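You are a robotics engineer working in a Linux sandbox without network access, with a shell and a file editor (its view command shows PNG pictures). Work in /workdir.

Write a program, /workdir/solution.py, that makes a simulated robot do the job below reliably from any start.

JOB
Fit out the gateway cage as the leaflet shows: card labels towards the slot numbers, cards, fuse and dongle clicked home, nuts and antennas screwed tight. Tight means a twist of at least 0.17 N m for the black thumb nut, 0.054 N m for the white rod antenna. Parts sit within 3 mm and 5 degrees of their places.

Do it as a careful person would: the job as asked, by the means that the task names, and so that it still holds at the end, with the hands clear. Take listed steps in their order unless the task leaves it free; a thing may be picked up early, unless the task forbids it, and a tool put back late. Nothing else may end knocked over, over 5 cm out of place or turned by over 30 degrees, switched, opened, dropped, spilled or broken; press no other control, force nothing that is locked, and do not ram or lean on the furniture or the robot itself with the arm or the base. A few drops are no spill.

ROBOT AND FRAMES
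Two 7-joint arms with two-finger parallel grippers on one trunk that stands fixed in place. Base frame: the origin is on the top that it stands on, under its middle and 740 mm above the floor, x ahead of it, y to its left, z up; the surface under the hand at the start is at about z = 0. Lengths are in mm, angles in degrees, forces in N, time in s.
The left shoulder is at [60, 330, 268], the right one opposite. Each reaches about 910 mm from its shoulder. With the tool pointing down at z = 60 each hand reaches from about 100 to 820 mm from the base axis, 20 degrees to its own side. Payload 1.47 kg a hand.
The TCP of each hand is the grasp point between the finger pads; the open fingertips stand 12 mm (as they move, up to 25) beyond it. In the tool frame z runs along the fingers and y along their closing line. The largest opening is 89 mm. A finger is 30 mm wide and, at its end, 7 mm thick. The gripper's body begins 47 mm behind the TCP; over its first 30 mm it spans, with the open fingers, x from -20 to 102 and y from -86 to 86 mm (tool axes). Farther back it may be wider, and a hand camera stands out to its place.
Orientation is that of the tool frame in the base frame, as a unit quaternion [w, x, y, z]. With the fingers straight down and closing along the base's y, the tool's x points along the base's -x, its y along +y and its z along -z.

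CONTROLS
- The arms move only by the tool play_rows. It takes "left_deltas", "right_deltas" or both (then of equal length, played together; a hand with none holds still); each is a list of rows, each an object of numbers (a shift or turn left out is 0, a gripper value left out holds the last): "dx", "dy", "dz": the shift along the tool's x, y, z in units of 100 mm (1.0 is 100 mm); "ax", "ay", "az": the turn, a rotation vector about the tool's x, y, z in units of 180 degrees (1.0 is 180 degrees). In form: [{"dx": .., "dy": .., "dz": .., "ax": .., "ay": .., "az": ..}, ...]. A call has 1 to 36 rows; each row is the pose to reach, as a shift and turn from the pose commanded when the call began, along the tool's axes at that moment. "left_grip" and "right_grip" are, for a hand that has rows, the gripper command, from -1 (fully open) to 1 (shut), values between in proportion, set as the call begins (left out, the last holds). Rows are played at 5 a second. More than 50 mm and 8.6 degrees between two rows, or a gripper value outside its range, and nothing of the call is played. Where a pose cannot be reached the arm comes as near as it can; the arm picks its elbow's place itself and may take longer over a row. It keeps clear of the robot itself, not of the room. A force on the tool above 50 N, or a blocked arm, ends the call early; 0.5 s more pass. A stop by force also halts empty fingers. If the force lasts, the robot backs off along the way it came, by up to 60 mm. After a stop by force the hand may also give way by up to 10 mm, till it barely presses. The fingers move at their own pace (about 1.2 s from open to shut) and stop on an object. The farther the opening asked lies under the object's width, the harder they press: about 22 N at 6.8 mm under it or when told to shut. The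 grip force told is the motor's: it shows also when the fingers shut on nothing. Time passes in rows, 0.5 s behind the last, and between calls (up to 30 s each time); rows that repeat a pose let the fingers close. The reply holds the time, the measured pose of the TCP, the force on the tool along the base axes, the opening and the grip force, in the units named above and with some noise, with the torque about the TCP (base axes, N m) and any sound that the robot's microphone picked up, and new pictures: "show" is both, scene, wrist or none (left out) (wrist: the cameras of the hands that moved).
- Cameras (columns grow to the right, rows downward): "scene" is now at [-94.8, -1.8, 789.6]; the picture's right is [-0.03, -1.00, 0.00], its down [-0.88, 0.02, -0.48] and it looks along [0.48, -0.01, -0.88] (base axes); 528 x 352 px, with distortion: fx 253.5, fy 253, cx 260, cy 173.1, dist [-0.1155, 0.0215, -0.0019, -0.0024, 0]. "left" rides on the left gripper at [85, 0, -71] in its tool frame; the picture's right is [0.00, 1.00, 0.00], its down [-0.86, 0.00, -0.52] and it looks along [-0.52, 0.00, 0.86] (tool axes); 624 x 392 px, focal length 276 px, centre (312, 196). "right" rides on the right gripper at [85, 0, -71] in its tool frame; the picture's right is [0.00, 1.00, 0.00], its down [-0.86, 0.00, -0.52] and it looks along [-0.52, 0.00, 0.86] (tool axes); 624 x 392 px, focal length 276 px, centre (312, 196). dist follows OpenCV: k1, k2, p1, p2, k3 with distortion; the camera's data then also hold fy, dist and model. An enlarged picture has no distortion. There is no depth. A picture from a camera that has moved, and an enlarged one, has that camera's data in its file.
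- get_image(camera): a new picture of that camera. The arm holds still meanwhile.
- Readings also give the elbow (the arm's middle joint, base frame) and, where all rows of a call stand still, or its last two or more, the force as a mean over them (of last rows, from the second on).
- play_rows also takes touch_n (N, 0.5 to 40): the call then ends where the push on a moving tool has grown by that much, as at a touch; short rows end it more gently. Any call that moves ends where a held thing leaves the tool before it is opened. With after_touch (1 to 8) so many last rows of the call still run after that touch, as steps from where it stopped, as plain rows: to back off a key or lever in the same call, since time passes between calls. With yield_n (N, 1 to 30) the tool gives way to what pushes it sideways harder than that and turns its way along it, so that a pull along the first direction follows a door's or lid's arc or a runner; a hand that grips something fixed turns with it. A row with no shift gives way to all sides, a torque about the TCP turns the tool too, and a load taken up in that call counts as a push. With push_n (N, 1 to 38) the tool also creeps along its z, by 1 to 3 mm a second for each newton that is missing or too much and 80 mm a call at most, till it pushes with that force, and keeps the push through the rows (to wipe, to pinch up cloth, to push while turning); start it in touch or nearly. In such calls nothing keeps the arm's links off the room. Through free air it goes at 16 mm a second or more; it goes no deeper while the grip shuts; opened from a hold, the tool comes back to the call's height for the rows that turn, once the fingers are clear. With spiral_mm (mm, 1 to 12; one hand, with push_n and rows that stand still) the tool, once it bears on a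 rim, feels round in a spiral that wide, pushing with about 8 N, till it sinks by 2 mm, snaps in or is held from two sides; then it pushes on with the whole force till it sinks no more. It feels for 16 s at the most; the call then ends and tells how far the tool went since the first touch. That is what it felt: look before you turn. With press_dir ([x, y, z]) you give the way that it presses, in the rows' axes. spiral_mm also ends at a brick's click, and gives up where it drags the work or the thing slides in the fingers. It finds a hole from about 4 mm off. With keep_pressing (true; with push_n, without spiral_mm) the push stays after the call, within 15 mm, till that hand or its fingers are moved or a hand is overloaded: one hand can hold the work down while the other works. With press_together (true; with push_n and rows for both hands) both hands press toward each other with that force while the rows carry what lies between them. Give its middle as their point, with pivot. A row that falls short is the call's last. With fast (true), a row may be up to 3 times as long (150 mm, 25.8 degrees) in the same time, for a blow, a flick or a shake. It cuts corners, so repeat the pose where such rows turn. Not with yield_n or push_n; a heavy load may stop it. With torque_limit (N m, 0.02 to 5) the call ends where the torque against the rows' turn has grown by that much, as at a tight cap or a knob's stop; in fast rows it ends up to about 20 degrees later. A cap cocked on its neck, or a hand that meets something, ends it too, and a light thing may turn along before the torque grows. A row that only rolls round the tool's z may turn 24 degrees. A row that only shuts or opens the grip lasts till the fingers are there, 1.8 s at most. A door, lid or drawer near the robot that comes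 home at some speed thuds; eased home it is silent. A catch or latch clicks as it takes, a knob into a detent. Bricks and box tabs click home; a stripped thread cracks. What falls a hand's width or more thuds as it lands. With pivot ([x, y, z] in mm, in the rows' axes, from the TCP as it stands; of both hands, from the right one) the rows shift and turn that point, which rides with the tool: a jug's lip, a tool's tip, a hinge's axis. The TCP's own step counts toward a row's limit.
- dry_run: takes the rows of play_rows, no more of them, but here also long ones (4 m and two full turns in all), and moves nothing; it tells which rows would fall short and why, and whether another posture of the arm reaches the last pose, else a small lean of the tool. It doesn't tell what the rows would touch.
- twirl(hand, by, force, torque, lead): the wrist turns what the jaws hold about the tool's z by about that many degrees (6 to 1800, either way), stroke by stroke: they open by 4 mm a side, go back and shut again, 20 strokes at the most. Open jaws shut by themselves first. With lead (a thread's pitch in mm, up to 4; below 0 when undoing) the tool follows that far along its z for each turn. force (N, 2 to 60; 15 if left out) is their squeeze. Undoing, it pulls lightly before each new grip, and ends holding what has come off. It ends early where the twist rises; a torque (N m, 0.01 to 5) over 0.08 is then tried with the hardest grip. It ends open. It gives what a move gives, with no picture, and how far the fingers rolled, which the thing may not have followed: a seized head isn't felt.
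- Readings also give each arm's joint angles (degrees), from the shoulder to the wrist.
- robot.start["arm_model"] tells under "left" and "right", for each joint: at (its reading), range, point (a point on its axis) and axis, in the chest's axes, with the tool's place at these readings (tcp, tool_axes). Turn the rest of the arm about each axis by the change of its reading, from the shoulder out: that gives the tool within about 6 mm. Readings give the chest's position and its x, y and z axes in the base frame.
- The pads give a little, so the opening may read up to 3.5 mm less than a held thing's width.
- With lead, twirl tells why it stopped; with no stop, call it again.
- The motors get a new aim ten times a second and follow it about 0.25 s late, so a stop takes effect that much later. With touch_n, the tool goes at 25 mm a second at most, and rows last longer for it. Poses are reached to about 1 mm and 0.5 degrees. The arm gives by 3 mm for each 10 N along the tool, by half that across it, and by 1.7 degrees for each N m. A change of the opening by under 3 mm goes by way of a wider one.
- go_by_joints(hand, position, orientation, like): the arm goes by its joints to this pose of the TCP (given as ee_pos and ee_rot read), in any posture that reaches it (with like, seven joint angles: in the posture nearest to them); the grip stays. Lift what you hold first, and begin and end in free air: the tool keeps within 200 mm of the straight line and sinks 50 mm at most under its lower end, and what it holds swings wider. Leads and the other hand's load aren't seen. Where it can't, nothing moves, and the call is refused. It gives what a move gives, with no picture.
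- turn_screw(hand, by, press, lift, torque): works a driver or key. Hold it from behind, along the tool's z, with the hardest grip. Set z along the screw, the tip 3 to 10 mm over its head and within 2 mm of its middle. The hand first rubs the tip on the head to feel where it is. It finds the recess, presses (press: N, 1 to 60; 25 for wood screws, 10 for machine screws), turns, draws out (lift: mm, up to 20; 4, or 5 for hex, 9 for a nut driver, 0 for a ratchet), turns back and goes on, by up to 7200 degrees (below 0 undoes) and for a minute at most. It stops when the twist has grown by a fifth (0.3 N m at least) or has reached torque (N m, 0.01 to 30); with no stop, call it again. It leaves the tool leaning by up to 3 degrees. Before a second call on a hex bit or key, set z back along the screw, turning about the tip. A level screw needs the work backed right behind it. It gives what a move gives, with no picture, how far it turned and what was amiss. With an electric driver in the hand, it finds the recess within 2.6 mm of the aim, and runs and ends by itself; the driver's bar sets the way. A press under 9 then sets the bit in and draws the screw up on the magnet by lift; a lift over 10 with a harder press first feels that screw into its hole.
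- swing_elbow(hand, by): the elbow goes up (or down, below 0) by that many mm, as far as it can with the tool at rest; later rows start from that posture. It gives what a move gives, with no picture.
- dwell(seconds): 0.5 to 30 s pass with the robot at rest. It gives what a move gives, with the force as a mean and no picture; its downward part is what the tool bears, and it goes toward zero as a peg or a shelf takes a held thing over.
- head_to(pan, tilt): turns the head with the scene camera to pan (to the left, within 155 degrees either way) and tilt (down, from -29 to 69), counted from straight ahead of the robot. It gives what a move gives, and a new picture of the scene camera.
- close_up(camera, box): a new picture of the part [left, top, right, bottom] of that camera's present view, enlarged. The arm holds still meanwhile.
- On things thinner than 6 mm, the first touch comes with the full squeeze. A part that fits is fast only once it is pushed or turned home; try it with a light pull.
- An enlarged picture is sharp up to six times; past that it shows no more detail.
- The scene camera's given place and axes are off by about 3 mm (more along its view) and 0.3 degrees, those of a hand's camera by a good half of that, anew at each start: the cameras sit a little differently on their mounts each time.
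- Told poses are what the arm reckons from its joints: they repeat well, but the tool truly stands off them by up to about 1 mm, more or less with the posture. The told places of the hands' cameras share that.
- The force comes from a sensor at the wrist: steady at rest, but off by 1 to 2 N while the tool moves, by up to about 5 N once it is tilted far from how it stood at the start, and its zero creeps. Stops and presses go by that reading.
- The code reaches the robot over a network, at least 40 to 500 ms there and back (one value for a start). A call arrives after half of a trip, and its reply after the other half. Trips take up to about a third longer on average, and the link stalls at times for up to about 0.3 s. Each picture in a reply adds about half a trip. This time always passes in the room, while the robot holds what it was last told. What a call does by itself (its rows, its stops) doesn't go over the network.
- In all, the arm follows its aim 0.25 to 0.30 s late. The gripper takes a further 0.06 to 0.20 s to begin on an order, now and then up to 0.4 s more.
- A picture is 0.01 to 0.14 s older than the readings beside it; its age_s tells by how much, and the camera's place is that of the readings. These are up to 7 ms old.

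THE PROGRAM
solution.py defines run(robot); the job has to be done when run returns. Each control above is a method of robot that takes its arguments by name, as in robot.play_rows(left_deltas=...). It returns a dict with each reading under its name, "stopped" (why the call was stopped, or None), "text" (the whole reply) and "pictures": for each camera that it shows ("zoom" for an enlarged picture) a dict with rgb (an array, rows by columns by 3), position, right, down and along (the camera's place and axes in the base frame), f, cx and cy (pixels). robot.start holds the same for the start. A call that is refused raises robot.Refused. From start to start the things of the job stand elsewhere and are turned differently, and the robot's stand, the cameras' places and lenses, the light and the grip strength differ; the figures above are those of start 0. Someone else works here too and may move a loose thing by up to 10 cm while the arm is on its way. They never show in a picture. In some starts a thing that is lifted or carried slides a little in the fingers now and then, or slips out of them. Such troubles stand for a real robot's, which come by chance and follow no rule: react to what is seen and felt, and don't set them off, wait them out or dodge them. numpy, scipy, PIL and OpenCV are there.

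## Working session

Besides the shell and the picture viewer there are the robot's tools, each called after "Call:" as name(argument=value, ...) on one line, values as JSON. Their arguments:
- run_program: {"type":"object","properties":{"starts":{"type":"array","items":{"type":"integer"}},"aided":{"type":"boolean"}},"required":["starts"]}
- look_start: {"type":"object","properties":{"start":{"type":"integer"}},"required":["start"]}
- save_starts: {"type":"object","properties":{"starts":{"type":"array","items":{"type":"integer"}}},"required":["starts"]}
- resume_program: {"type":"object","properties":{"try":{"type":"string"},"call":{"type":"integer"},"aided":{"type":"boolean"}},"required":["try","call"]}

Start 0 reads:
time: 0.0
left_ee_pos: [426.4, 321.2, 266.5]
left_ee_rot: [-0.001, 0.0, 1.0, 0.0]
left_wrist_force: [0.0, 0.0, 0.0]
left_torque: [0.0, 0.0, 0.0]
left_gripper_width: 88.9
left_finger_force: 0.1
left_joint angles: [79.6, -51.0, -56.9, 128.4, -40.6, 86.7, -141.5]
left_elbow: [64.9, 544.0, 474.8]
right_ee_pos: [444.7, -128.6, 286.9]
right_ee_rot: [0.001, -0.001, 1.0, 0.0]
right_wrist_force: [0.0, 0.0, 0.0]
right_torque: [0.0, 0.0, 0.0]
right_gripper_width: 88.9
right_finger_force: 0.0
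right_joint angles: [46.0, -9.0, -17.1, 116.5, -2.8, 72.1, -150.1]
right_elbow: [74.0, -338.1, 565.1]
chest position: [-0.1, 0.2, 268.0]
chest axes: [[1.0, 0.0, 0.0], [0.0, 1.0, 0.0], [0.0, 0.0, 1.0]]
head pan, tilt: [-1.6, 61.4]
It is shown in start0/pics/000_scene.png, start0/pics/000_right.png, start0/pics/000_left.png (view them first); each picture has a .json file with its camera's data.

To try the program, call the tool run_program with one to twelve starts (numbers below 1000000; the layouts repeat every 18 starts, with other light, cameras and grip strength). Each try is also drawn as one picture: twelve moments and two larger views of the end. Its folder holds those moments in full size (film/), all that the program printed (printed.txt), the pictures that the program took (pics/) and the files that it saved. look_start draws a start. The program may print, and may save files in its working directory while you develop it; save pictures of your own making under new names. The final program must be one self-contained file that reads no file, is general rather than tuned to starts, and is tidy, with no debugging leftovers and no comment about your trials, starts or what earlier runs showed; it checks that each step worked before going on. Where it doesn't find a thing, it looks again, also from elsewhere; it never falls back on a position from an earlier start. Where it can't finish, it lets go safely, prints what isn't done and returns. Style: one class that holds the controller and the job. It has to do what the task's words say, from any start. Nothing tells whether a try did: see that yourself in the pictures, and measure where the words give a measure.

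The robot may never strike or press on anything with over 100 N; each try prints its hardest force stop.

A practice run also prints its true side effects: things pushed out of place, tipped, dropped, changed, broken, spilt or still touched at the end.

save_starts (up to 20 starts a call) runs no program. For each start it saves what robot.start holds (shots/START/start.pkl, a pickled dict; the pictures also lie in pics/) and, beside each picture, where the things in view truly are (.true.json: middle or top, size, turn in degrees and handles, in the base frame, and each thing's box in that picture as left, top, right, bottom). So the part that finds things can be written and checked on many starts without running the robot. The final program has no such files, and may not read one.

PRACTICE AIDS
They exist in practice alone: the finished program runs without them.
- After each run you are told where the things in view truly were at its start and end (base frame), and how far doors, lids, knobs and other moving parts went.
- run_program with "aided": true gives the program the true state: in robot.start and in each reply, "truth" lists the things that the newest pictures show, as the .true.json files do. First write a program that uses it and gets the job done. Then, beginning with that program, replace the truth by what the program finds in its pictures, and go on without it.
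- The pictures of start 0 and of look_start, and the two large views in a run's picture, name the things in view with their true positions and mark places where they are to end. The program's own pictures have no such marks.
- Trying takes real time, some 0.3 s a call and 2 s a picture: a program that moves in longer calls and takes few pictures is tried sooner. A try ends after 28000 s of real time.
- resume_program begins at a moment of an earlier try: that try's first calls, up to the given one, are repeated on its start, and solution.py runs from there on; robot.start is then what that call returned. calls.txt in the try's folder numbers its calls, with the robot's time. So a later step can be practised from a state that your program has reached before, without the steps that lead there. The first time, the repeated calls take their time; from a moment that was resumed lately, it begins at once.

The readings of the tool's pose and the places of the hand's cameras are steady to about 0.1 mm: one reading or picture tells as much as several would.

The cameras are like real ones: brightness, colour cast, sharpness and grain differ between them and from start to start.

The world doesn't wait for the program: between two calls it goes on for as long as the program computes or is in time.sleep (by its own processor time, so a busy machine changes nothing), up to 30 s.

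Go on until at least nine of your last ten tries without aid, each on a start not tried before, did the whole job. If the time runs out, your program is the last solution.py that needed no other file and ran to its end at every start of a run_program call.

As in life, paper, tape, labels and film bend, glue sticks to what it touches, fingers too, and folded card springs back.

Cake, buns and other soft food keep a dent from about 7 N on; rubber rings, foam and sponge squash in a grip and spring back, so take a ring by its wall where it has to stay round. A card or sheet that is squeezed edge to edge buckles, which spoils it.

```bash
cd /workdir; ls -laR . | head -50; cat start0/pics/*.json; nproc; python3 -c "import numpy, scipy, cv2, PIL; print(numpy.__version__, scipy.__version__, cv2.__version__, PIL.__version__)"
```

```text
.:
total 16
drwxr-xr-x  4 agent agent 4096 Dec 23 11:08 .
drwxr-xr-x 22 root  root  4096 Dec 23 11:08 ..
drwxr-xr-x  2 agent agent 4096 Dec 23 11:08 pics
drwxr-xr-x  3 agent agent 4096 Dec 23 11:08 start0

./pics:
total 8
drwxr-xr-x 2 agent agent 4096 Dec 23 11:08 .
drwxr-xr-x 4 agent agent 4096 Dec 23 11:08 ..

./start0:
total 12
drwxr-xr-x 3 agent agent 4096 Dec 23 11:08 .
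drwxr-xr-x 4 agent agent 4096 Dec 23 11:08 ..
drwxr-xr-x 2 agent agent 4096 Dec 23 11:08 pics

./start0/pics:
total 976
drwxr-xr-x 2 agent agent   4096 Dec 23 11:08 .
drwxr-xr-x 3 agent agent   4096 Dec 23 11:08 ..
-rw-r--r-- 1 agent agent    190 Jan  1  1970 000_left.json
-rw-r--r-- 1 agent agent 354625 Jan  1  1970 000_left.png
-rw-r--r-- 1 agent agent    195 Jan  1  1970 000_right.json
-rw-r--r-- 1 agent agent 353440 Jan  1  1970 000_right.png
-rw-r--r-- 1 agent agent    275 Jan  1  1970 000_scene.json
-rw-r--r-- 1 agent agent 262779 Jan  1  1970 000_scene.png
{"position": [341.4, 321.5, 337.9], "right": [-0.0002, 1.0, -0.0014], "down": [0.8567, 0.001, 0.516], "along": [0.516, -0.001, -0.8566], "f": 275.5, "cx": 312.0, "cy": 196.0, "age_s": 0.037}{"position": [359.5, -128.8, 356.8], "right": [-0.0015, 1.0, -0.0013], "down": [0.8555, 0.0019, 0.5178], "along": [0.5178, -0.0004, -0.8555], "f": 275.5, "cx": 312.0, "cy": 196.0, "age_s": 0.032}{"position": [-94.8, -1.8, 789.6], "right": [-0.0283, -0.9996, 0.0], "down": [-0.8777, 0.0249, -0.4785], "along": [0.4783, -0.0135, -0.8781], "f": 253.5, "cx": 260.0, "cy": 173.1, "fy": 253.0, "dist": [-0.1155, 0.0215, -0.0019, -0.0024, 0], "model": "radial", "age_s": 0.019}2
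2.3.5 1.16.1 4.12.0 12.3.0
```

View /workdir/start0/pics/000_scene.png

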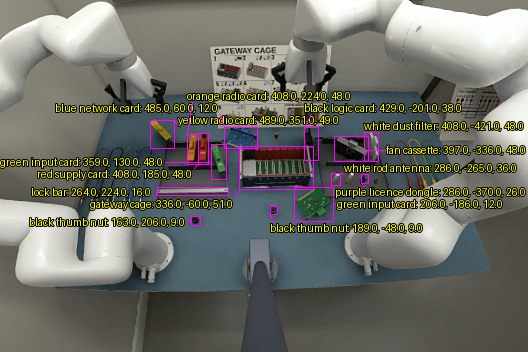

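View /workdir/start0/pics/000_right.png

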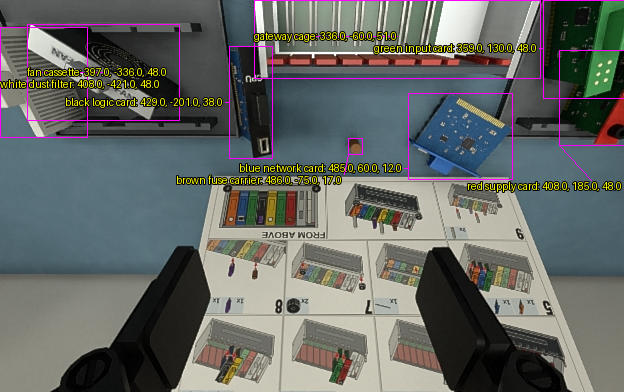

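View /workdir/start0/pics/000_left.png

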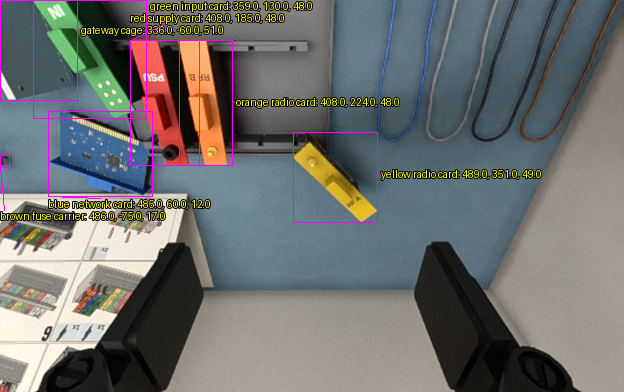

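Call:
save_starts(starts=[0,1,2,3,4,5,6,7,8,9,10,11,12,13,14,15,16,17])

```text
shots/0: start.pkl, pics/000_scene.true.json, pics/000_right.true.json, pics/000_left.true.json
shots/1: start.pkl, pics/000_scene.true.json, pics/000_right.true.json, pics/000_left.true.json
shots/2: start.pkl, pics/000_scene.true.json, pics/000_right.true.json, pics/000_left.true.json
shots/3: start.pkl, pics/000_scene.true.json, pics/000_right.true.json, pics/000_left.true.json
shots/4: start.pkl, pics/000_scene.true.json, pics/000_right.true.json, pics/000_left.true.json
shots/5: start.pkl, pics/000_scene.true.json, pics/000_right.true.json, pics/000_left.true.json
shots/6: start.pkl, pics/000_scene.true.json, pics/000_right.true.json, pics/000_left.true.json
shots/7: start.pkl, pics/000_scene.true.json, pics/000_right.true.json, pics/000_left.true.json
shots/8: start.pkl, pics/000_scene.true.json, pics/000_right.true.json, pics/000_left.true.json
shots/9: start.pkl, pics/000_scene.true.json, pics/000_right.true.json, pics/000_left.true.json
shots/10: start.pkl, pics/000_scene.true.json, pics/000_right.true.json, pics/000_left.true.json
shots/11: start.pkl, pics/000_scene.true.json, pics/000_right.true.json, pics/000_left.true.json
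shots/12: start.pkl, pics/000_scene.true.json, pics/000_right.true.json, pics/000_left.true.json
shots/13: start.pkl, pics/000_scene.true.json, pics/000_right.true.json, pics/000_left.true.json
shots/14: start.pkl, pics/000_scene.true.json, pics/000_right.true.json, pics/000_left.true.json
shots/15: start.pkl, pics/000_scene.true.json, pics/000_right.true.json, pics/000_left.true.json
shots/16: start.pkl, pics/000_scene.true.json, pics/000_right.true.json, pics/000_left.true.json
shots/17: start.pkl, pics/000_scene.true.json, pics/000_right.true.json, pics/000_left.true.json
```

Call:
look_start(start=1)

```text
time: 0.0
left_ee_pos: [450.0, 106.9, 270.7]
left_ee_rot: [0.0, -0.001, 1.0, 0.0]
left_wrist_force: [0.0, 0.0, 0.0]
left_torque: [0.0, 0.0, 0.0]
left_gripper_width: 88.8
left_finger_force: 0.1
left_joint angles: [27.2, -5.2, 2.5, 115.7, 0.3, 69.5, -150.4]
left_elbow: [81.9, 316.0, 564.8]
right_ee_pos: [387.4, -253.1, 299.0]
right_ee_rot: [0.001, 0.0, 1.0, 0.0]
right_wrist_force: [0.0, 0.0, 0.0]
right_torque: [0.0, 0.0, 0.0]
right_gripper_width: 88.8
right_finger_force: 0.0
right_joint angles: [73.9, -43.4, -43.7, 129.9, -28.5, 85.1, -138.3]
right_elbow: [47.0, -507.0, 506.8]
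chest position: [0.1, -0.0, 268.1]
chest axes: [[1.0, 0.0004, 0.0], [-0.0004, 1.0, 0.0], [0.0, 0.0, 1.0]]
head pan, tilt: [-18.4, 64.7]
pictures: runs/002_start1/pics/000_scene.png, runs/002_start1/pics/000_right.png, runs/002_start1/pics/000_left.png
```

```bash
cd /workdir; cat shots/0/pics/000_scene.true.json; echo; python3 -c "
import pickle
d=pickle.load(open('shots/0/start.pkl','rb'))
for k,v in d.items():
    if k=='pictures':
        for c,p in v.items(): print(c,{a:(b if a!='rgb' else b.shape) for a,b in p.items()})
    else: print(k,':',v)
"; ls shots/0/pics
```

```text
{"time_s": 0.0, "things": [{"name": "gateway cage", "centre": [336.0, -60.0, 51.0], "size": [236.0, 124.0, 102.0], "yaw": -90.0, "tilt": 0, "foot_top_z": [0.0, 102.0], "box": [239, 146, 313, 189]}, {"name": "white dust filter", "centre": [408.0, -421.0, 48.0], "size": [9.0, 100.0, 88.0], "yaw": -90.0, "tilt": 0, "foot_top_z": [4.0, 92.0], "box": [364, 132, 378, 161]}, {"name": "fan cassette", "centre": [397.0, -336.0, 48.0], "size": [23.0, 112.0, 88.0], "yaw": -36.0, "tilt": 0, "foot_top_z": [4.0, 92.0], "box": [334, 136, 368, 161]}, {"name": "lock bar", "centre": [264.0, 224.0, 16.0], "size": [243.0, 14.0, 9.0], "yaw": -90.0, "tilt": 0, "foot_top_z": [11.0, 20.0], "box": [157, 187, 228, 195]}, {"name": "red supply card", "centre": [408.0, 185.0, 48.0], "size": [23.0, 112.0, 88.0], "yaw": -90.0, "tilt": 0, "foot_top_z": [4.0, 92.0], "box": [198, 133, 208, 164]}, {"name": "green input card", "centre": [206.0, -186.0, 12.0], "size": [23.0, 112.0, 88.0], "yaw": 167.0, "tilt": 90, "foot_top_z": [0.0, 23.0], "box": [294, 187, 333, 221]}, {"name": "yellow radio card", "centre": [489.0, 351.0, 49.0], "size": [23.0, 112.0, 88.0], "yaw": 133.0, "tilt": 0, "foot_top_z": [5.0, 93.0], "box": [150, 120, 174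, 148]}, {"name": "black logic card", "centre": [429.0, -201.0, 38.0], "size": [23.0, 112.0, 88.0], "yaw": -89.0, "tilt": 31, "foot_top_z": [-5.0, 82.0], "box": [304, 127, 318, 160]}, {"name": "green input card", "centre": [359.0, 130.0, 48.0], "size": [23.0, 112.0, 88.0], "yaw": -73.0, "tilt": 3, "foot_top_z": [4.0, 92.0], "box": [211, 144, 226, 179]}, {"name": "blue network card", "centre": [485.0, 60.0, 12.0], "size": [23.0, 112.0, 88.0], "yaw": -25.0, "tilt": 90, "foot_top_z": [0.0, 23.0], "box": [224, 127, 257, 148]}, {"name": "orange radio card", "centre": [408.0, 224.0, 48.0], "size": [23.0, 112.0, 88.0], "yaw": -90.0, "tilt": 0, "foot_top_z": [4.0, 92.0], "box": [187, 134, 198, 164]}, {"name": "black thumb nut", "centre": [189.0, -48.0, 9.0], "size": [24.0, 24.0, 17.0], "yaw": -115.0, "tilt": 0, "foot_top_z": [0.0, 17.0], "box": [270, 206, 277, 214]}, {"name": "black thumb nut", "centre": [163.0, 206.0, 9.0], "size": [24.0, 24.0, 17.0], "yaw": 164.0, "tilt": 0, "foot_top_z": [0.0, 17.0], "box": [191, 216, 200, 225]}, {"name": "brown fuse carrier", "centre": [486.0, -75.0, 17.0], "size": [14.0, 14.0, 34.0], "yaw": -39.0, "tilt": 0, "foot_top_z": [0.0, 34.0]}, {"name": "purple licence dongle", "centre": [286.0, -370.0, 26.0], "size": [9.0, 18.0, 44.0], "yaw": -90.0, "tilt": 0, "foot_top_z": [4.0, 48.0], "box": [361, 174, 368, 183]}, {"name": "white rod antenna", "centre": [286.0, -265.0, 36.0], "size": [13.0, 13.0, 64.0], "yaw": -90.0, "tilt": 0, "foot_top_z": [4.0, 68.0], "box": [331, 173, 340, 185]}]}
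stopped : None
text : time: 0.0
left_ee_pos: [426.4, 321.2, 266.5]
left_ee_rot: [-0.001, 0.0, 1.0, 0.0]
left_wrist_force: [0.0, 0.0, 0.0]
left_torque: [0.0, 0.0, 0.0]
left_gripper_width: 88.9
left_finger_force: 0.1
left_joint angles: [79.6, -51.0, -56.9, 128.4, -40.6, 86.7, -141.5]
left_elbow: [64.9, 544.0, 474.8]
right_ee_pos: [444.7, -128.6, 286.9]
right_ee_rot: [0.001, -0.001, 1.0, 0.0]
right_wrist_force: [0.0, 0.0, 0.0]
right_torque: [0.0, 0.0, 0.0]
right_gripper_width: 88.9
right_finger_force: 0.0
right_joint angles: [46.0, -9.0, -17.1, 116.5, -2.8, 72.1, -150.1]
right_elbow: [74.0, -338.1, 565.1]
chest position: [-0.1, 0.2, 268.0]
chest axes: [[1.0, 0.0, 0.0], [0.0, 1.0, 0.0], [0.0, 0.0, 1.0]]
head pan, tilt: [-1.6, 61.4]
time : 0.0
left_ee_pos : [426.4, 321.2, 266.5]
left_ee_rot : [-0.001, 0.0, 1.0, 0.0]
left_wrist_force : [0.0, 0.0, 0.0]
left_torque : [0.0, 0.0, 0.0]
left_gripper_width : 88.9
left_finger_force : 0.1
left_joint angles : [79.6, -51.0, -56.9, 128.4, -40.6, 86.7, -141.5]
left_elbow : [64.9, 544.0, 474.8]
right_ee_pos : [444.7, -128.6, 286.9]
right_ee_rot : [0.001, -0.001, 1.0, 0.0]
right_wrist_force : [0.0, 0.0, 0.0]
right_torque : [0.0, 0.0, 0.0]
right_gripper_width : 88.9
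right_finger_force : 0.0
right_joint angles : [46.0, -9.0, -17.1, 116.5, -2.8, 72.1, -150.1]
right_elbow : [74.0, -338.1, 565.1]
chest position : [-0.1, 0.2, 268.0]
chest axes : [[1.0, 0.0, 0.0], [0.0, 1.0, 0.0], [0.0, 0.0, 1.0]]
head pan, tilt : [-1.6, 61.4]
scene {'position': array([-94.8,  -1.8, 789.6]), 'right': array([-0.0283, -0.9996,  0.    ]), 'down': array([-0.8777,  0.0249, -0.4785]), 'along': array([ 0.4783, -0.0135, -0.8781]), 'f': 253.5, 'cx': 260.0, 'cy': 173.1, 'fy': 253.0, 'dist': array([-0.1155,  0.0215, -0.0019, -0.0024,  0.    ]), 'model': 'radial', 'age_s': 0.019, 'rgb': (352, 528, 3)}
right {'position': array([ 359.5, -128.8,  356.8]), 'right': array([-0.0015,  1.    , -0.0013]), 'down': array([0.8555, 0.0019, 0.5178]), 'along': array([ 5.178e-01, -4.000e-04, -8.555e-01]), 'f': 275.5, 'cx': 312.0, 'cy': 196.0, 'age_s': 0.032, 'rgb': (392, 624, 3)}
left {'position': array([341.4, 321.5, 337.9]), 'right': array([-2.0e-04,  1.0e+00, -1.4e-03]), 'down': array([0.8567, 0.001 , 0.516 ]), 'along': array([ 0.516 , -0.001 , -0.8566]), 'f': 275.5, 'cx': 312.0, 'cy': 196.0, 'age_s': 0.037, 'rgb': (392, 624, 3)}
arm_model : {'left': {'at': [79.6, -50.98, -56.85, 128.42, -40.62, 86.7, -141.49], 'range': [[-175.0, 175.0], [-116.0, 118.0], [-175.0, 175.0], [-3.0, 181.0], [-175.0, 175.0], [-95.0, 178.0], [-175.0, 175.0]], 'point': [[60.0, 330.0, 0.0], [60.0, 330.0, 0.0], [18.9, 553.9, 184.5], [65.4, 544.0, 206.8], [367.1, 368.5, 245.5], [367.1, 368.5, 245.5], [426.4, 321.1, 148.4]], 'axis': [[0.0, 0.0, -1.0], [0.9836, 0.1805, 0.0], [0.1402, -0.7641, -0.6296], [0.4427, 0.6172, -0.6504], [-0.781, 0.6218, 0.0584], [0.6228, 0.7824, -0.0007], [0.0011, 0.0, 1.0]], 'slides': [False, False, False, False, False, False, False], 'tcp': [426.2, 321.1, -1.4], 'tool_axes': [[-1.0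, 0.0003, 0.0011], [0.0003, 1.0, 0.0], [-0.0011, 0.0, -1.0]]}, 'right': {'at': [45.97, -8.97, -17.05, 116.5, -2.82, 72.06, -150.08], 'range': [[-175.0, 175.0], [-116.0, 118.0], [-175.0, 175.0], [-3.0, 181.0], [-175.0, 175.0], [-95.0, 178.0], [-175.0, 175.0]], 'point': [[60.0, -330.0, 0.0], [60.0, -330.0, 0.0], [28.3, -362.8, 289.5], [73.8, -337.9, 297.3], [378.6, -166.5, 265.7], [378.6, -166.5, 265.7], [444.6, -128.6, 168.7]], 'axis': [[0.0, 0.0, 1.0], [-0.7189, 0.6951, 0.0], [-0.1084, -0.1121, 0.9878], [-0.486, 0.8728, 0.0457], [0.8245, 0.4752, -0.3073], [-0.4997, 0.8662, -0.0011], [0.0012, -0.0005, -1.0]], 'slides': [False, False, False, False, False, False, False], 'tcp': [444.8, -128.7, 18.9], 'tool_axes': [[-1.0, -0.001, -0.0012], [-0.001, 1.0, -0.0005], [0.0012, -0.0005, -1.0]]}}
000_left.json
000_left.png
000_left.true.json
000_right.json
000_right.png
000_right.true.json
000_scene.json
000_scene.png
000_scene.true.json
```

View /workdir/runs/002_start1/pics/000_scene.png

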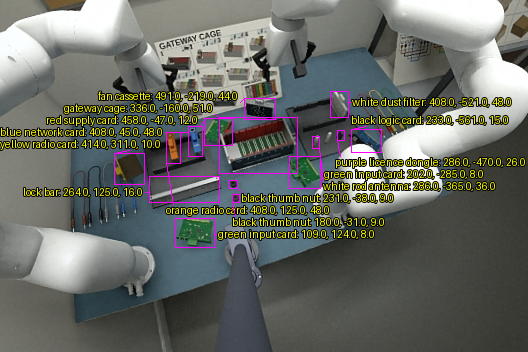

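```bash
cd /workdir; python3 -c "
import json
for s in range(18):
    print('--- start',s)
    seen={}
    for c in ['scene','left','right']:
        for t in json.load(open(f'shots/{s}/pics/000_{c}.true.json'))['things']:
            seen[(t['name'],tuple(t['centre']))]=t
    for k in sorted(seen):
        t=seen[k]
        ex={a:b for a,b in t.items() if a not in ('name','centre','size','yaw','tilt','foot_top_z','box')}
        print('  %-22s'%t['name'],[int(v) for v in t['centre']],[int(v) for v in t['size']] if s==0 else '',int(t['yaw']),t['tilt'],[int(v) for v in t['foot_top_z']],ex or '')
"
```

```text
--- start 0
  black logic card       [429, -201, 38] [23, 112, 88] -89 31 [-5, 82] 
  black thumb nut        [163, 206, 9] [24, 24, 17] 164 0 [0, 17] 
  black thumb nut        [189, -48, 9] [24, 24, 17] -115 0 [0, 17] 
  blue network card      [485, 60, 12] [23, 112, 88] -25 90 [0, 23] 
  brown fuse carrier     [486, -75, 17] [14, 14, 34] -39 0 [0, 34] 
  fan cassette           [397, -336, 48] [23, 112, 88] -36 0 [4, 92] 
  gateway cage           [336, -60, 51] [236, 124, 102] -90 0 [0, 102] 
  green input card       [206, -186, 12] [23, 112, 88] 167 90 [0, 23] 
  green input card       [359, 130, 48] [23, 112, 88] -73 3 [4, 92] 
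  lock bar               [264, 224, 16] [243, 14, 9] -90 0 [11, 20] 
  orange radio card      [408, 224, 48] [23, 112, 88] -90 0 [4, 92] 
  purple licence dongle  [286, -370, 26] [9, 18, 44] -90 0 [4, 48] 
  red supply card        [408, 185, 48] [23, 112, 88] -90 0 [4, 92] 
  white dust filter      [408, -421, 48] [9, 100, 88] -90 0 [4, 92] 
  white rod antenna      [286, -265, 36] [13, 13, 64] -90 0 [4, 68] 
  yellow radio card      [489, 351, 49] [23, 112, 88] 133 0 [5, 93] 
--- start 1
  black logic card       [233, -561, 15]  -81 75 [-11, 42] 
  black thumb nut        [180, -31, 9]  -22 0 [0, 17] 
  black thumb nut        [231, -38, 9]  138 0 [0, 17] 
  blue network card      [408, 45, 48]  -90 0 [4, 92] 
  brown fuse carrier     [359, -300, 7]  178 90 [-2, 15] 
  fan cassette           [491, -219, 44]  -32 0 [0, 88] 
  gateway cage           [336, -160, 51]  -90 0 [0, 102] 
  green input card       [109, 124, 8]  -25 81 [-11, 26] 
  green input card       [202, -285, 8]  -81 81 [-11, 26] 
  lock bar               [264, 125, 16]  -90 0 [11, 20] 
  orange radio card      [408, 125, 48]  -90 0 [4, 92] 
  purple licence dongle  [286, -470, 26]  -90 0 [4, 48] 
  red supply card        [458, -47, 12]  -130 90 [0, 23] 
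  white dust filter      [408, -521, 48]  -90 0 [4, 92] 
  white rod antenna      [286, -365, 36]  -90 0 [4, 68] 
  yellow radio card      [414, 311, 10]  92 81 [-11, 30] 
--- start 2
  black logic card       [436, -269, 8]  -104 81 [-11, 26] 
  black thumb nut        [373, -144, 9]  -67 0 [0, 17] 
  black thumb nut        [489, 301, 9]  146 0 [0, 17] 
  blue network card      [408, 45, 48]  -90 0 [4, 92] 
  brown fuse carrier     [385, -332, 21]  89 0 [4, 38] 
  fan cassette           [268, -608, 44]  87 0 [0, 88] 
  gateway cage           [272, -163, 51]  93 0 [0, 102] 
  green input card       [190, -483, 9]  -167 79 [-10, 29] 
  green input card       [408, 165, 48]  -90 0 [4, 92] 
  lock bar               [264, 125, 16]  -90 0 [11, 20] 
  orange radio card      [470, -109, 8]  116 81 [-11, 26] 
  purple licence dongle  [286, -470, 26]  -90 0 [4, 48] 
  red supply card        [132, 61, 8]  53 81 [-11, 26] 
  white dust filter      [408, -521, 48]  -90 0 [4, 92] 
  white rod antenna      [286, -365, 36]  -90 0 [4, 68] 
  yellow radio card      [644, 118, 8]  -21 81 [-11, 26] 
--- start 3
  black logic card       [357, -582, 12]  -95 90 [0, 24] 
  black thumb nut        [313, 155, 13]  -96 0 [4, 21] 
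  black thumb nut        [314, 38, 13]  19 0 [4, 21] 
  blue network card      [411, 30, 48]  88 3 [3, 93] 
  brown fuse carrier     [333, -417, 21]  2 0 [4, 38] 
  fan cassette           [408, -465, 48]  -90 0 [4, 92] 
  gateway cage           [303, -186, 51]  -97 0 [0, 102] 
  green input card       [408, -365, 48]  -90 0 [4, 92] 
  green input card       [534, 213, 8]  -172 81 [-11, 26] 
  lock bar               [264, 125, 16]  -90 0 [11, 20] 
  orange radio card      [408, 125, 48]  -90 0 [4, 92] 
  purple licence dongle  [286, -470, 26]  -90 0 [4, 48] 
  red supply card        [474, -92, 14]  -145 95 [-1, 29] 
  white dust filter      [408, -521, 48]  -90 0 [4, 92] 
  white rod antenna      [286, -365, 36]  -90 0 [4, 68] 
  yellow radio card      [174, 171, 8]  -179 81 [-11, 26] 
--- start 4
  black logic card       [448, -223, 11]  -168 89 [-1, 23] 
  black thumb nut        [298, 109, 13]  85 0 [4, 21] 
  black thumb nut        [306, 205, 13]  10 0 [4, 21] 
  blue network card      [609, 117, 8]  -19 81 [-11, 26] 
  brown fuse carrier     [578, -516, 17]  164 0 [0, 34] 
  fan cassette           [504, -314, 44]  3 0 [0, 88] 
  gateway cage           [336, -160, 51]  -90 0 [0, 102] 
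  green input card       [229, -514, 17]  129 84 [-3, 37] 
  green input card       [408, 165, 48]  -90 0 [4, 92] 
  lock bar               [264, 125, 16]  -90 0 [11, 20] 
  orange radio card      [202, -166, 8]  -175 81 [-11, 26] 
  purple licence dongle  [290, -470, 27]  -90 11 [3, 50] 
  red supply card        [408, 85, 48]  -90 0 [4, 92] 
  white dust filter      [408, -521, 48]  -90 0 [4, 92] 
  white rod antenna      [286, -365, 36]  -90 0 [4, 68] 
  yellow radio card      [204, 207, 17]  122 102 [-4, 37] 
--- start 5
  black logic card       [219, -348, 12]  -176 91 [0, 24] 
  black thumb nut        [315, 41, 13]  41 0 [4, 21] 
  black thumb nut        [422, 187, 13]  -117 0 [4, 21] 
  blue network card      [476, -126, 8]  -177 81 [-11, 26] 
  brown fuse carrier     [403, -573, 17]  -47 0 [0, 34] 
  fan cassette           [331, -407, 48]  -170 0 [4, 92] 
  gateway cage           [324, -143, 51]  -87 0 [0, 102] 
  green input card       [154, 137, 8]  23 81 [-11, 26] 
  green input card       [270, -614, 12]  90 91 [0, 24] 
  lock bar               [264, 125, 16]  -90 0 [11, 20] 
  orange radio card      [408, 125, 48]  -90 0 [4, 92] 
  purple licence dongle  [291, -461, 26]  -85 0 [4, 48] 
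  red supply card        [408, 85, 48]  -90 0 [4, 92] 
  white dust filter      [417, -502, 48]  -85 0 [4, 92] 
  white rod antenna      [282, -356, 36]  -85 0 [4, 68] 
  yellow radio card      [117, 66, 21]  -134 80 [-12, 55] 
--- start 6
  black thumb nut        [350, 223, 9]  -180 0 [0, 17] 
  black thumb nut        [453, 8, 9]  -27 0 [0, 17] 
  blue network card      [358, -5, 48]  -90 0 [4, 92] 
  brown fuse carrier     [480, -623, 17]  -30 0 [0, 34] 
  fan cassette           [172, -295, 44]  -172 0 [0, 88] 
  gateway cage           [286, -210, 51]  -90 0 [0, 102] 
  green input card       [138, 94, 9]  167 79 [-10, 29] 
  green input card       [358, -415, 48]  -90 0 [4, 92] 
  lock bar               [214, 75, 16]  -90 0 [11, 20] 
  orange radio card      [153, -119, 8]  178 81 [-11, 26] 
  purple licence dongle  [236, -520, 26]  -90 0 [4, 48] 
  red supply card        [434, -96, 11]  -50 81 [-11, 32] 
  white dust filter      [358, -571, 48]  -90 0 [4, 92] 
  white rod antenna      [236, -465, 36]  -90 0 [4, 68] 
  white rod antenna      [236, -415, 36]  -90 0 [4, 68] 
  yellow radio card      [358, 155, 48]  -90 0 [4, 92] 
--- start 7
  black logic card       [571, -277, 8]  -155 81 [-11, 26] 
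  black thumb nut        [214, 45, 9]  101 0 [0, 17] 
  black thumb nut        [587, 287, 9]  124 0 [0, 17] 
  blue network card      [408, 245, 48]  -90 0 [4, 92] 
  fan cassette           [469, -44, 44]  -125 0 [0, 88] 
  gateway cage           [336, 40, 51]  -90 0 [0, 102] 
  green input card       [202, 140, 8]  -16 81 [-11, 26] 
  green input card       [467, 112, 8]  48 81 [-11, 26] 
  lock bar               [264, 325, 16]  -90 0 [11, 20] 
  orange radio card      [408, 325, 48]  -90 0 [4, 92] 
  purple licence dongle  [286, -270, 26]  -90 0 [4, 48] 
  red supply card        [208, 280, 16]  156 99 [-3, 34] 
  white dust filter      [408, -321, 48]  -90 0 [4, 92] 
  white rod antenna      [286, -215, 36]  -90 0 [4, 68] 
  white rod antenna      [286, -165, 36]  -90 0 [4, 68] 
  yellow radio card      [365, 467, 12]  93 90 [0, 23] 
--- start 8
  black logic card       [263, -504, 15]  -90 87 [1, 29] 
  black thumb nut        [158, 195, 9]  145 0 [0, 17] 
  black thumb nut        [440, 79, 9]  145 0 [0, 17] 
  blue network card      [408, 145, 48]  -90 1 [4, 92] 
  brown fuse carrier     [513, -428, 7]  92 90 [-2, 15] 
  fan cassette           [416, -360, 48]  -90 0 [4, 92] 
  gateway cage           [319, -71, 51]  79 0 [0, 102] 
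  green input card       [290, -297, 19]  2 71 [-6, 45] 
  green input card       [593, 217, 8]  5 81 [-11, 26] 
  lock bar               [264, 225, 16]  -90 0 [11, 20] 
  orange radio card      [408, 225, 48]  -90 0 [4, 92] 
  purple licence dongle  [294, -364, 26]  -90 0 [4, 48] 
  red supply card        [408, 185, 48]  -90 0 [4, 92] 
  white dust filter      [416, -416, 48]  -90 0 [4, 92] 
  white rod antenna      [329, -257, 10]  -88 90 [2, 18] 
  yellow radio card      [327, 159, 42]  176 30 [-1, 86] 
--- start 9
  black logic card       [217, -114, 8]  -16 81 [-11, 26] 
  black thumb nut        [160, 25, 9]  77 0 [0, 17] 
  black thumb nut        [316, 50, 13]  20 0 [4, 21] 
  blue network card      [246, 35, 20]  180 83 [3, 36] 
  brown fuse carrier     [419, -301, 17]  107 0 [0, 34] 
  fan cassette           [149, -439, 44]  -22 0 [0, 88] 
  gateway cage           [336, -160, 51]  -90 0 [0, 102] 
  green input card       [409, 164, 48]  -91 0 [4, 92] 
  green input card       [453, -161, 8]  177 81 [-11, 26] 
  lock bar               [264, 125, 16]  -90 0 [11, 20] 
  orange radio card      [626, 118, 8]  -1 81 [-11, 26] 
  purple licence dongle  [286, -470, 26]  -90 0 [4, 48] 
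  red supply card        [408, 84, 48]  -91 0 [4, 92] 
  white dust filter      [408, -521, 48]  -90 0 [4, 92] 
  white rod antenna      [286, -365, 36]  -90 0 [4, 68] 
  yellow radio card      [492, 252, 49]  -47 0 [4, 93] 
--- start 10
  black logic card       [408, -309, 48]  -90 0 [4, 92] 
  black thumb nut        [463, -34, 9]  -92 0 [0, 17] 
  black thumb nut        [605, 188, 9]  79 0 [0, 17] 
  blue network card      [179, -24, 8]  155 81 [-11, 26] 
  brown fuse carrier     [321, -361, 21]  36 0 [4, 38] 
  fan cassette           [408, -365, 48]  -90 0 [4, 92] 
  gateway cage           [336, -60, 51]  -90 0 [0, 102] 
  green input card       [66, -179, 8]  165 81 [-11, 26] 
  green input card       [405, 364, 11]  87 81 [-7, 30] 
  lock bar               [264, 225, 16]  -90 0 [11, 20] 
  orange radio card      [483, -123, 8]  -164 81 [-11, 26] 
  purple licence dongle  [286, -370, 26]  -90 0 [4, 48] 
  red supply card        [417, 269, 28]  167 70 [-7, 63] 
  white dust filter      [408, -421, 48]  -90 0 [4, 92] 
  white rod antenna      [286, -265, 36]  -90 0 [4, 68] 
  yellow radio card      [199, 174, 12]  -160 90 [0, 24] 
--- start 11
  black logic card       [153, -164, 12]  136 90 [0, 23] 
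  black thumb nut        [74, 146, 9]  120 0 [0, 17] 
  black thumb nut        [148, 199, 9]  -1 0 [0, 17] 
  blue network card      [281, 291, 44]  -17 26 [-1, 88] 
  fan cassette           [387, -252, 48]  8 0 [4, 92] 
  gateway cage           [247, 28, 51]  -3 0 [0, 102] 
  green input card       [434, -123, 8]  -80 81 [-11, 26] 
  green input card       [455, 81, 8]  0 81 [-11, 26] 
  lock bar               [214, 275, 16]  -90 0 [11, 20] 
  orange radio card      [358, 274, 48]  -90 1 [4, 92] 
  purple licence dongle  [236, -320, 26]  -90 0 [4, 48] 
  red supply card        [358, 235, 48]  -90 0 [4, 92] 
  white dust filter      [358, -371, 48]  -90 0 [4, 92] 
  white rod antenna      [236, -265, 36]  -90 0 [4, 68] 
  white rod antenna      [236, -215, 36]  -90 0 [4, 68] 
  yellow radio card      [603, 275, 8]  -33 81 [-11, 26] 
--- start 12
  black logic card       [441, -342, 48]  -11 0 [4, 92] 
  black thumb nut        [190, -98, 9]  -138 0 [0, 17] 
  black thumb nut        [300, 366, 9]  98 0 [0, 17] 
  blue network card      [223, 52, 8]  171 81 [-11, 26] 
  brown fuse carrier     [247, -473, 17]  83 0 [0, 34] 
  fan cassette           [198, -168, 44]  -73 0 [0, 88] 
  gateway cage           [336, -60, 51]  -90 0 [0, 102] 
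  green input card       [417, 419, 10]  80 78 [-10, 30] 
  green input card       [530, -317, 12]  26 90 [0, 23] 
  lock bar               [264, 225, 16]  -90 0 [11, 20] 
  orange radio card      [474, -13, 8]  162 81 [-11, 26] 
  purple licence dongle  [282, -365, 26]  -91 0 [4, 48] 
  red supply card        [408, 185, 48]  -90 0 [4, 92] 
  white dust filter      [403, -419, 48]  -91 0 [4, 92] 
  white rod antenna      [284, -260, 36]  -91 0 [4, 68] 
  yellow radio card      [205, 269, 12]  -171 90 [0, 23] 
--- start 13
  black logic card       [153, -28, 8]  -162 81 [-11, 26] 
  black thumb nut        [348, 390, 9]  -104 0 [0, 17] 
  black thumb nut        [512, 362, 9]  -48 0 [0, 17] 
  blue network card      [408, 445, 48]  -90 0 [4, 92] 
  brown fuse carrier     [395, 84, 17]  -167 0 [0, 34] 
  fan cassette           [379, -224, 44]  -83 0 [0, 88] 
  gateway cage           [336, 240, 51]  -90 0 [0, 102] 
  green input card       [178, 136, 8]  -116 81 [-11, 26] 
  lock bar               [264, 525, 16]  -90 0 [11, 20] 
  orange radio card      [408, 525, 48]  -90 0 [4, 92] 
  purple licence dongle  [286, -70, 26]  -90 0 [4, 48] 
  red supply card        [480, 189, 8]  151 81 [-11, 26] 
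  white dust filter      [408, -121, 48]  -90 0 [4, 92] 
  white rod antenna      [286, -15, 36]  -90 0 [4, 68] 
  white rod antenna      [286, 35, 36]  -90 0 [4, 68] 
  yellow radio card      [434, 589, 28]  5 112 [-2, 59] 
--- start 14
  black logic card       [474, -105, 17]  72 92 [-1, 34] 
  black thumb nut        [207, 315, 9]  -32 0 [0, 17] 
  blue network card      [396, 153, 48]  -90 0 [4, 92] 
  brown fuse carrier     [145, -254, 17]  -80 0 [0, 34] 
  fan cassette           [191, -512, 44]  97 0 [0, 88] 
  gateway cage           [305, -44, 51]  -78 0 [0, 102] 
  green input card       [397, 273, 48]  -90 0 [4, 92] 
  green input card       [419, -320, 24]  -174 64 [-6, 54] 
  lock bar               [253, 234, 16]  -90 0 [11, 20] 
  orange radio card      [397, 233, 48]  -90 0 [4, 92] 
  purple licence dongle  [286, -370, 26]  -90 0 [4, 48] 
  red supply card        [397, 193, 48]  -90 0 [4, 92] 
  white dust filter      [408, -421, 48]  -90 0 [4, 92] 
  white rod antenna      [286, -315, 36]  -90 0 [4, 68] 
  white rod antenna      [286, -265, 36]  -90 0 [4, 68] 
  yellow radio card      [397, 313, 48]  -90 0 [4, 92] 
--- start 15
  black logic card       [223, 38, 8]  -160 81 [-11, 26] 
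  black thumb nut        [265, 135, 9]  -16 0 [0, 17] 
  black thumb nut        [310, 487, 13]  -67 0 [4, 21] 
  blue network card      [251, 234, 8]  176 81 [-11, 26] 
  brown fuse carrier     [401, -44, 21]  103 0 [4, 38] 
  fan cassette           [111, -97, 44]  137 0 [0, 88] 
  gateway cage           [366, 125, 51]  -88 0 [0, 102] 
  green input card       [195, -252, 12]  -110 91 [0, 24] 
  green input card       [476, 195, 8]  16 81 [-11, 26] 
  lock bar               [264, 425, 16]  -90 0 [11, 20] 
  orange radio card      [408, 425, 48]  -90 0 [4, 92] 
  purple licence dongle  [286, -170, 26]  -90 0 [4, 48] 
  white dust filter      [408, -221, 48]  -90 0 [4, 92] 
  white rod antenna      [286, -115, 36]  -90 0 [4, 68] 
  white rod antenna      [286, -65, 36]  -90 0 [4, 68] 
  yellow radio card      [391, 316, 29]  -32 81 [-7, 66] 
--- start 16
  black logic card       [233, -389, 13]  175 83 [-4, 29] 
  black thumb nut        [156, -21, 9]  -173 0 [0, 17] 
  black thumb nut        [514, 4, 9]  97 0 [0, 17] 
  blue network card      [320, -38, 12]  -103 90 [0, 23] 
  brown fuse carrier     [434, -346, 21]  106 0 [4, 38] 
  fan cassette           [408, -465, 48]  -90 0 [4, 92] 
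  gateway cage           [305, -196, 51]  151 0 [0, 102] 
  green input card       [408, 165, 48]  -90 0 [4, 92] 
  green input card       [499, -242, 8]  180 81 [-11, 26] 
  lock bar               [264, 125, 16]  -90 0 [11, 20] 
  orange radio card      [408, 125, 48]  -90 0 [4, 92] 
  purple licence dongle  [286, -470, 26]  -90 0 [4, 48] 
  red supply card        [408, 85, 48]  -90 0 [4, 92] 
  white dust filter      [408, -521, 48]  -90 0 [4, 92] 
  white rod antenna      [287, -364, 36]  -90 0 [4, 68] 
  yellow radio card      [183, 172, 12]  118 90 [0, 24] 
--- start 17
  black logic card       [445, -400, 48]  11 3 [3, 93] 
  black thumb nut        [183, 44, 9]  -167 0 [0, 17] 
  black thumb nut        [375, 20, 13]  98 0 [4, 21] 
  blue network card      [197, 178, 14]  -157 80 [-11, 40] 
  brown fuse carrier     [249, -610, 17]  -139 0 [0, 34] 
  fan cassette           [404, -594, 44]  81 0 [0, 88] 
  gateway cage           [296, -162, 51]  -81 0 [0, 102] 
  green input card       [408, 165, 48]  -90 0 [4, 92] 
  green input card       [454, -257, 8]  -102 81 [-11, 26] 
  lock bar               [264, 125, 16]  -90 0 [11, 20] 
  orange radio card      [461, -163, 8]  -153 81 [-11, 26] 
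  purple licence dongle  [286, -470, 26]  -90 0 [4, 48] 
  red supply card        [408, 85, 48]  -90 0 [4, 92] 
  white dust filter      [408, -521, 48]  -90 0 [4, 92] 
  white rod antenna      [286, -365, 36]  -90 0 [4, 68] 
  yellow radio card      [554, 279, 8]  74 81 [-11, 26] 
```

```bash
cd /workdir; cat > solution.py <<'E'
import numpy as np
from PIL import Image
def run(robot):
    print([m for m in dir(robot) if not m.startswith('_')])
    r=robot.play_rows(right_deltas=[{"dy":-0.4*i} for i in range(1,8)],left_deltas=[{"dy":0.2*i} for i in range(1,8)],show="both")
    print(r['text'])
    print(r.get('truth'))
    r=robot.head_to(pan=0,tilt=45)
    print(r['text'])
    for box in ([190,100,350,210],[200,110,280,165],[260,110,340,165],[200,150,280,205],[260,150,340,205],[140,190,400,310]):
        r=robot.close_up(camera="scene",box=box)
        print(r['text'], {k:(v if k!='rgb' else v.shape) for k,v in r['pictures']['zoom'].items()})
E
```

```text
(no output)
```

Call:
run_program(starts=[0], aided=true)

```text
start 0: the program ran to its end; ended at 8 s after 8 calls; force stops 0; side effects: none; picture: runs/003_start0/film.png
truly, at the start (base frame, mm): gateway cage middle [336.0, -60.0, 51.0], turned -90.0 degrees; white dust filter middle [408.0, -421.0, 48.0], turned -90.0 degrees; fan cassette middle [397.0, -336.0, 48.0], turned -36.0 degrees; lock bar middle [264.0, 224.0, 16.0], turned -90.0 degrees; red supply card middle [408.0, 185.0, 48.0], turned -90.0 degrees; green input card middle [206.0, -186.0, 12.0], turned 167.0 degrees; yellow radio card middle [489.0, 351.0, 49.0], turned 133.0 degrees; black logic card middle [429.0, -201.0, 38.0], turned -89.0 degrees; green input card middle [359.0, 130.0, 48.0], turned -73.0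 degrees; blue network card middle [485.0, 60.0, 12.0], turned -25.0 degrees; orange radio card middle [408.0, 224.0, 48.0], turned -90.0 degrees; black thumb nut middle [189.0, -48.0, 9.0], turned -115.0 degrees; black thumb nut middle [163.0, 206.0, 9.0], turned 164.0 degrees; brown fuse carrier middle [486.0, -75.0, 17.0], turned -39.0 degrees; purple licence dongle middle [286.0, -370.0, 26.0], turned -90.0 degrees; white rod antenna middle [286.0, -265.0, 36.0], turned -90.0 degrees
truly, at the end (base frame, mm): gateway cage middle [336.0, -60.0, 51.0], turned -90.0 degrees; white dust filter middle [408.0, -421.0, 48.0], turned -90.0 degrees; fan cassette middle [397.0, -336.0, 48.0], turned -36.0 degrees; lock bar middle [264.0, 224.0, 16.0], turned -90.0 degrees; red supply card middle [408.0, 185.0, 48.0], turned -90.0 degrees; green input card middle [206.0, -186.0, 12.0], turned 167.0 degrees; yellow radio card middle [489.0, 351.0, 49.0], turned 133.0 degrees; black logic card middle [429.0, -201.0, 38.0], turned -89.0 degrees; green input card middle [359.0, 130.0, 48.0], turned -73.0 degrees; blue network card middle [485.0, 60.0, 12.0], turned -25.0 degrees; orange radio card middle [408.0, 224.0, 48.0], turned -90.0 degrees; black thumb nut middle [189.0, -48.0, 9.0], turned -115.0 degrees; black thumb nut middle [163.0, 206.0, 9.0], turned 164.0 degrees; brown fuse carrier middle [486.0, -75.0, 17.0], turned -39.0 degrees; purple licence dongle middle [286.0, -370.0, 26.0], turned -90.0 degrees; white rod antenna middle [286.0, -265.0, 36.0], turned -90.0 degrees
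e_pos: [443.6, -216.1, 286.7]
right_ee_rot: [0.001, 0.0, 1.0, 0.0]
right_wrist_force: [0.0, -0.1, 0.1]
right_torque: [0.02, 0.0, 0.0]
right_gripper_width: 88.9
right_finger_force: 0.1
right_joint angles: [40.7, -16.4, -21.3, 122.9, -6.2, 72.5, -158.0]
right_elbow: [45.0, -367.8, 563.1]
the left forearm leant on something, up to 54 N
chest position: [-0.1, 0.2, 268.0]
chest axes: [[1.0, 0.0, 0.0], [0.0, 1.0, 0.0], [0.0, 0.0, 1.0]]
head pan, tilt: [0.1, 45.0]
hardest press of base, trunk or arm so far: 106 N
stops so far: 1
3.14 times; it has an f, cx and cy of its own {'position': array([-7.820e+01,  1.000e-01,  8.107e+02]), 'right': array([ 0.001, -1.   ,  0.   ]), 'down': array([-7.066e-01, -7.000e-04, -7.076e-01]), 'along': array([ 7.076e-01,  7.000e-04, -7.066e-01]), 'f': 795.8, 'cx': 230.3, 'cy': 235.5, 'age_s': 0.037, 'rgb': (354, 528, 3)}
6.34 times; it has an f, cx and cy of its own {'position': array([-7.820e+01,  1.000e-01,  8.107e+02]), 'right': array([ 0.001, -1.   ,  0.   ]), 'down': array([-7.066e-01, -7.000e-04, -7.076e-01]), 'along': array([ 7.076e-01,  7.000e-04, -7.066e-01]), 'f': 1606.9, 'cx': 392.0, 'cy': 405.2, 'age_s': 0.041, 'rgb': (354, 528, 3)}
6.28 times; it has an f, cx and cy of its own {'position': array([-7.820e+01,  1.000e-01,  8.107e+02]), 'right': array([ 0.001, -1.   ,  0.   ]), 'down': array([-7.066e-01, -7.000e-04, -7.076e-01]), 'along': array([ 7.076e-01,  7.000e-04, -7.066e-01]), 'f': 1592.9, 'cx': 7.4, 'cy': 404.8, 'age_s': 0.022, 'rgb': (354, 528, 3)}
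6.38 times; it has an f, cx and cy of its own {'position': array([-7.820e+01,  1.000e-01,  8.107e+02]), 'right': array([ 0.001, -1.   ,  0.   ]), 'down': array([-7.066e-01, -7.000e-04, -7.076e-01]), 'along': array([ 7.076e-01,  7.000e-04, -7.066e-01]), 'f': 1618.3, 'cx': 392.6, 'cy': 148.1, 'age_s': 0.036, 'rgb': (354, 528, 3)}
6.33 times; it has an f, cx and cy of its own {'position': array([-7.820e+01,  1.000e-01,  8.107e+02]), 'right': array([ 0.001, -1.   ,  0.   ]), 'down': array([-7.066e-01, -7.000e-04, -7.076e-01]), 'along': array([ 7.076e-01,  7.000e-04, -7.066e-01]), 'f': 1604.1, 'cx': 6.5, 'cy': 148.0, 'age_s': 0.016, 'rgb': (354, 528, 3)}
1.89 times; it has an f, cx and cy of its own {'position': array([-7.820e+01,  1.000e-01,  8.107e+02]), 'right': array([ 0.001, -1.   ,  0.   ]), 'down': array([-7.066e-01, -7.000e-04, -7.076e-01]), 'along': array([ 7.076e-01,  7.000e-04, -7.066e-01]), 'f': 479.3, 'cx': 240.6, 'cy': 20.3, 'age_s': 0.03, 'rgb': (354, 528, 3)}
```

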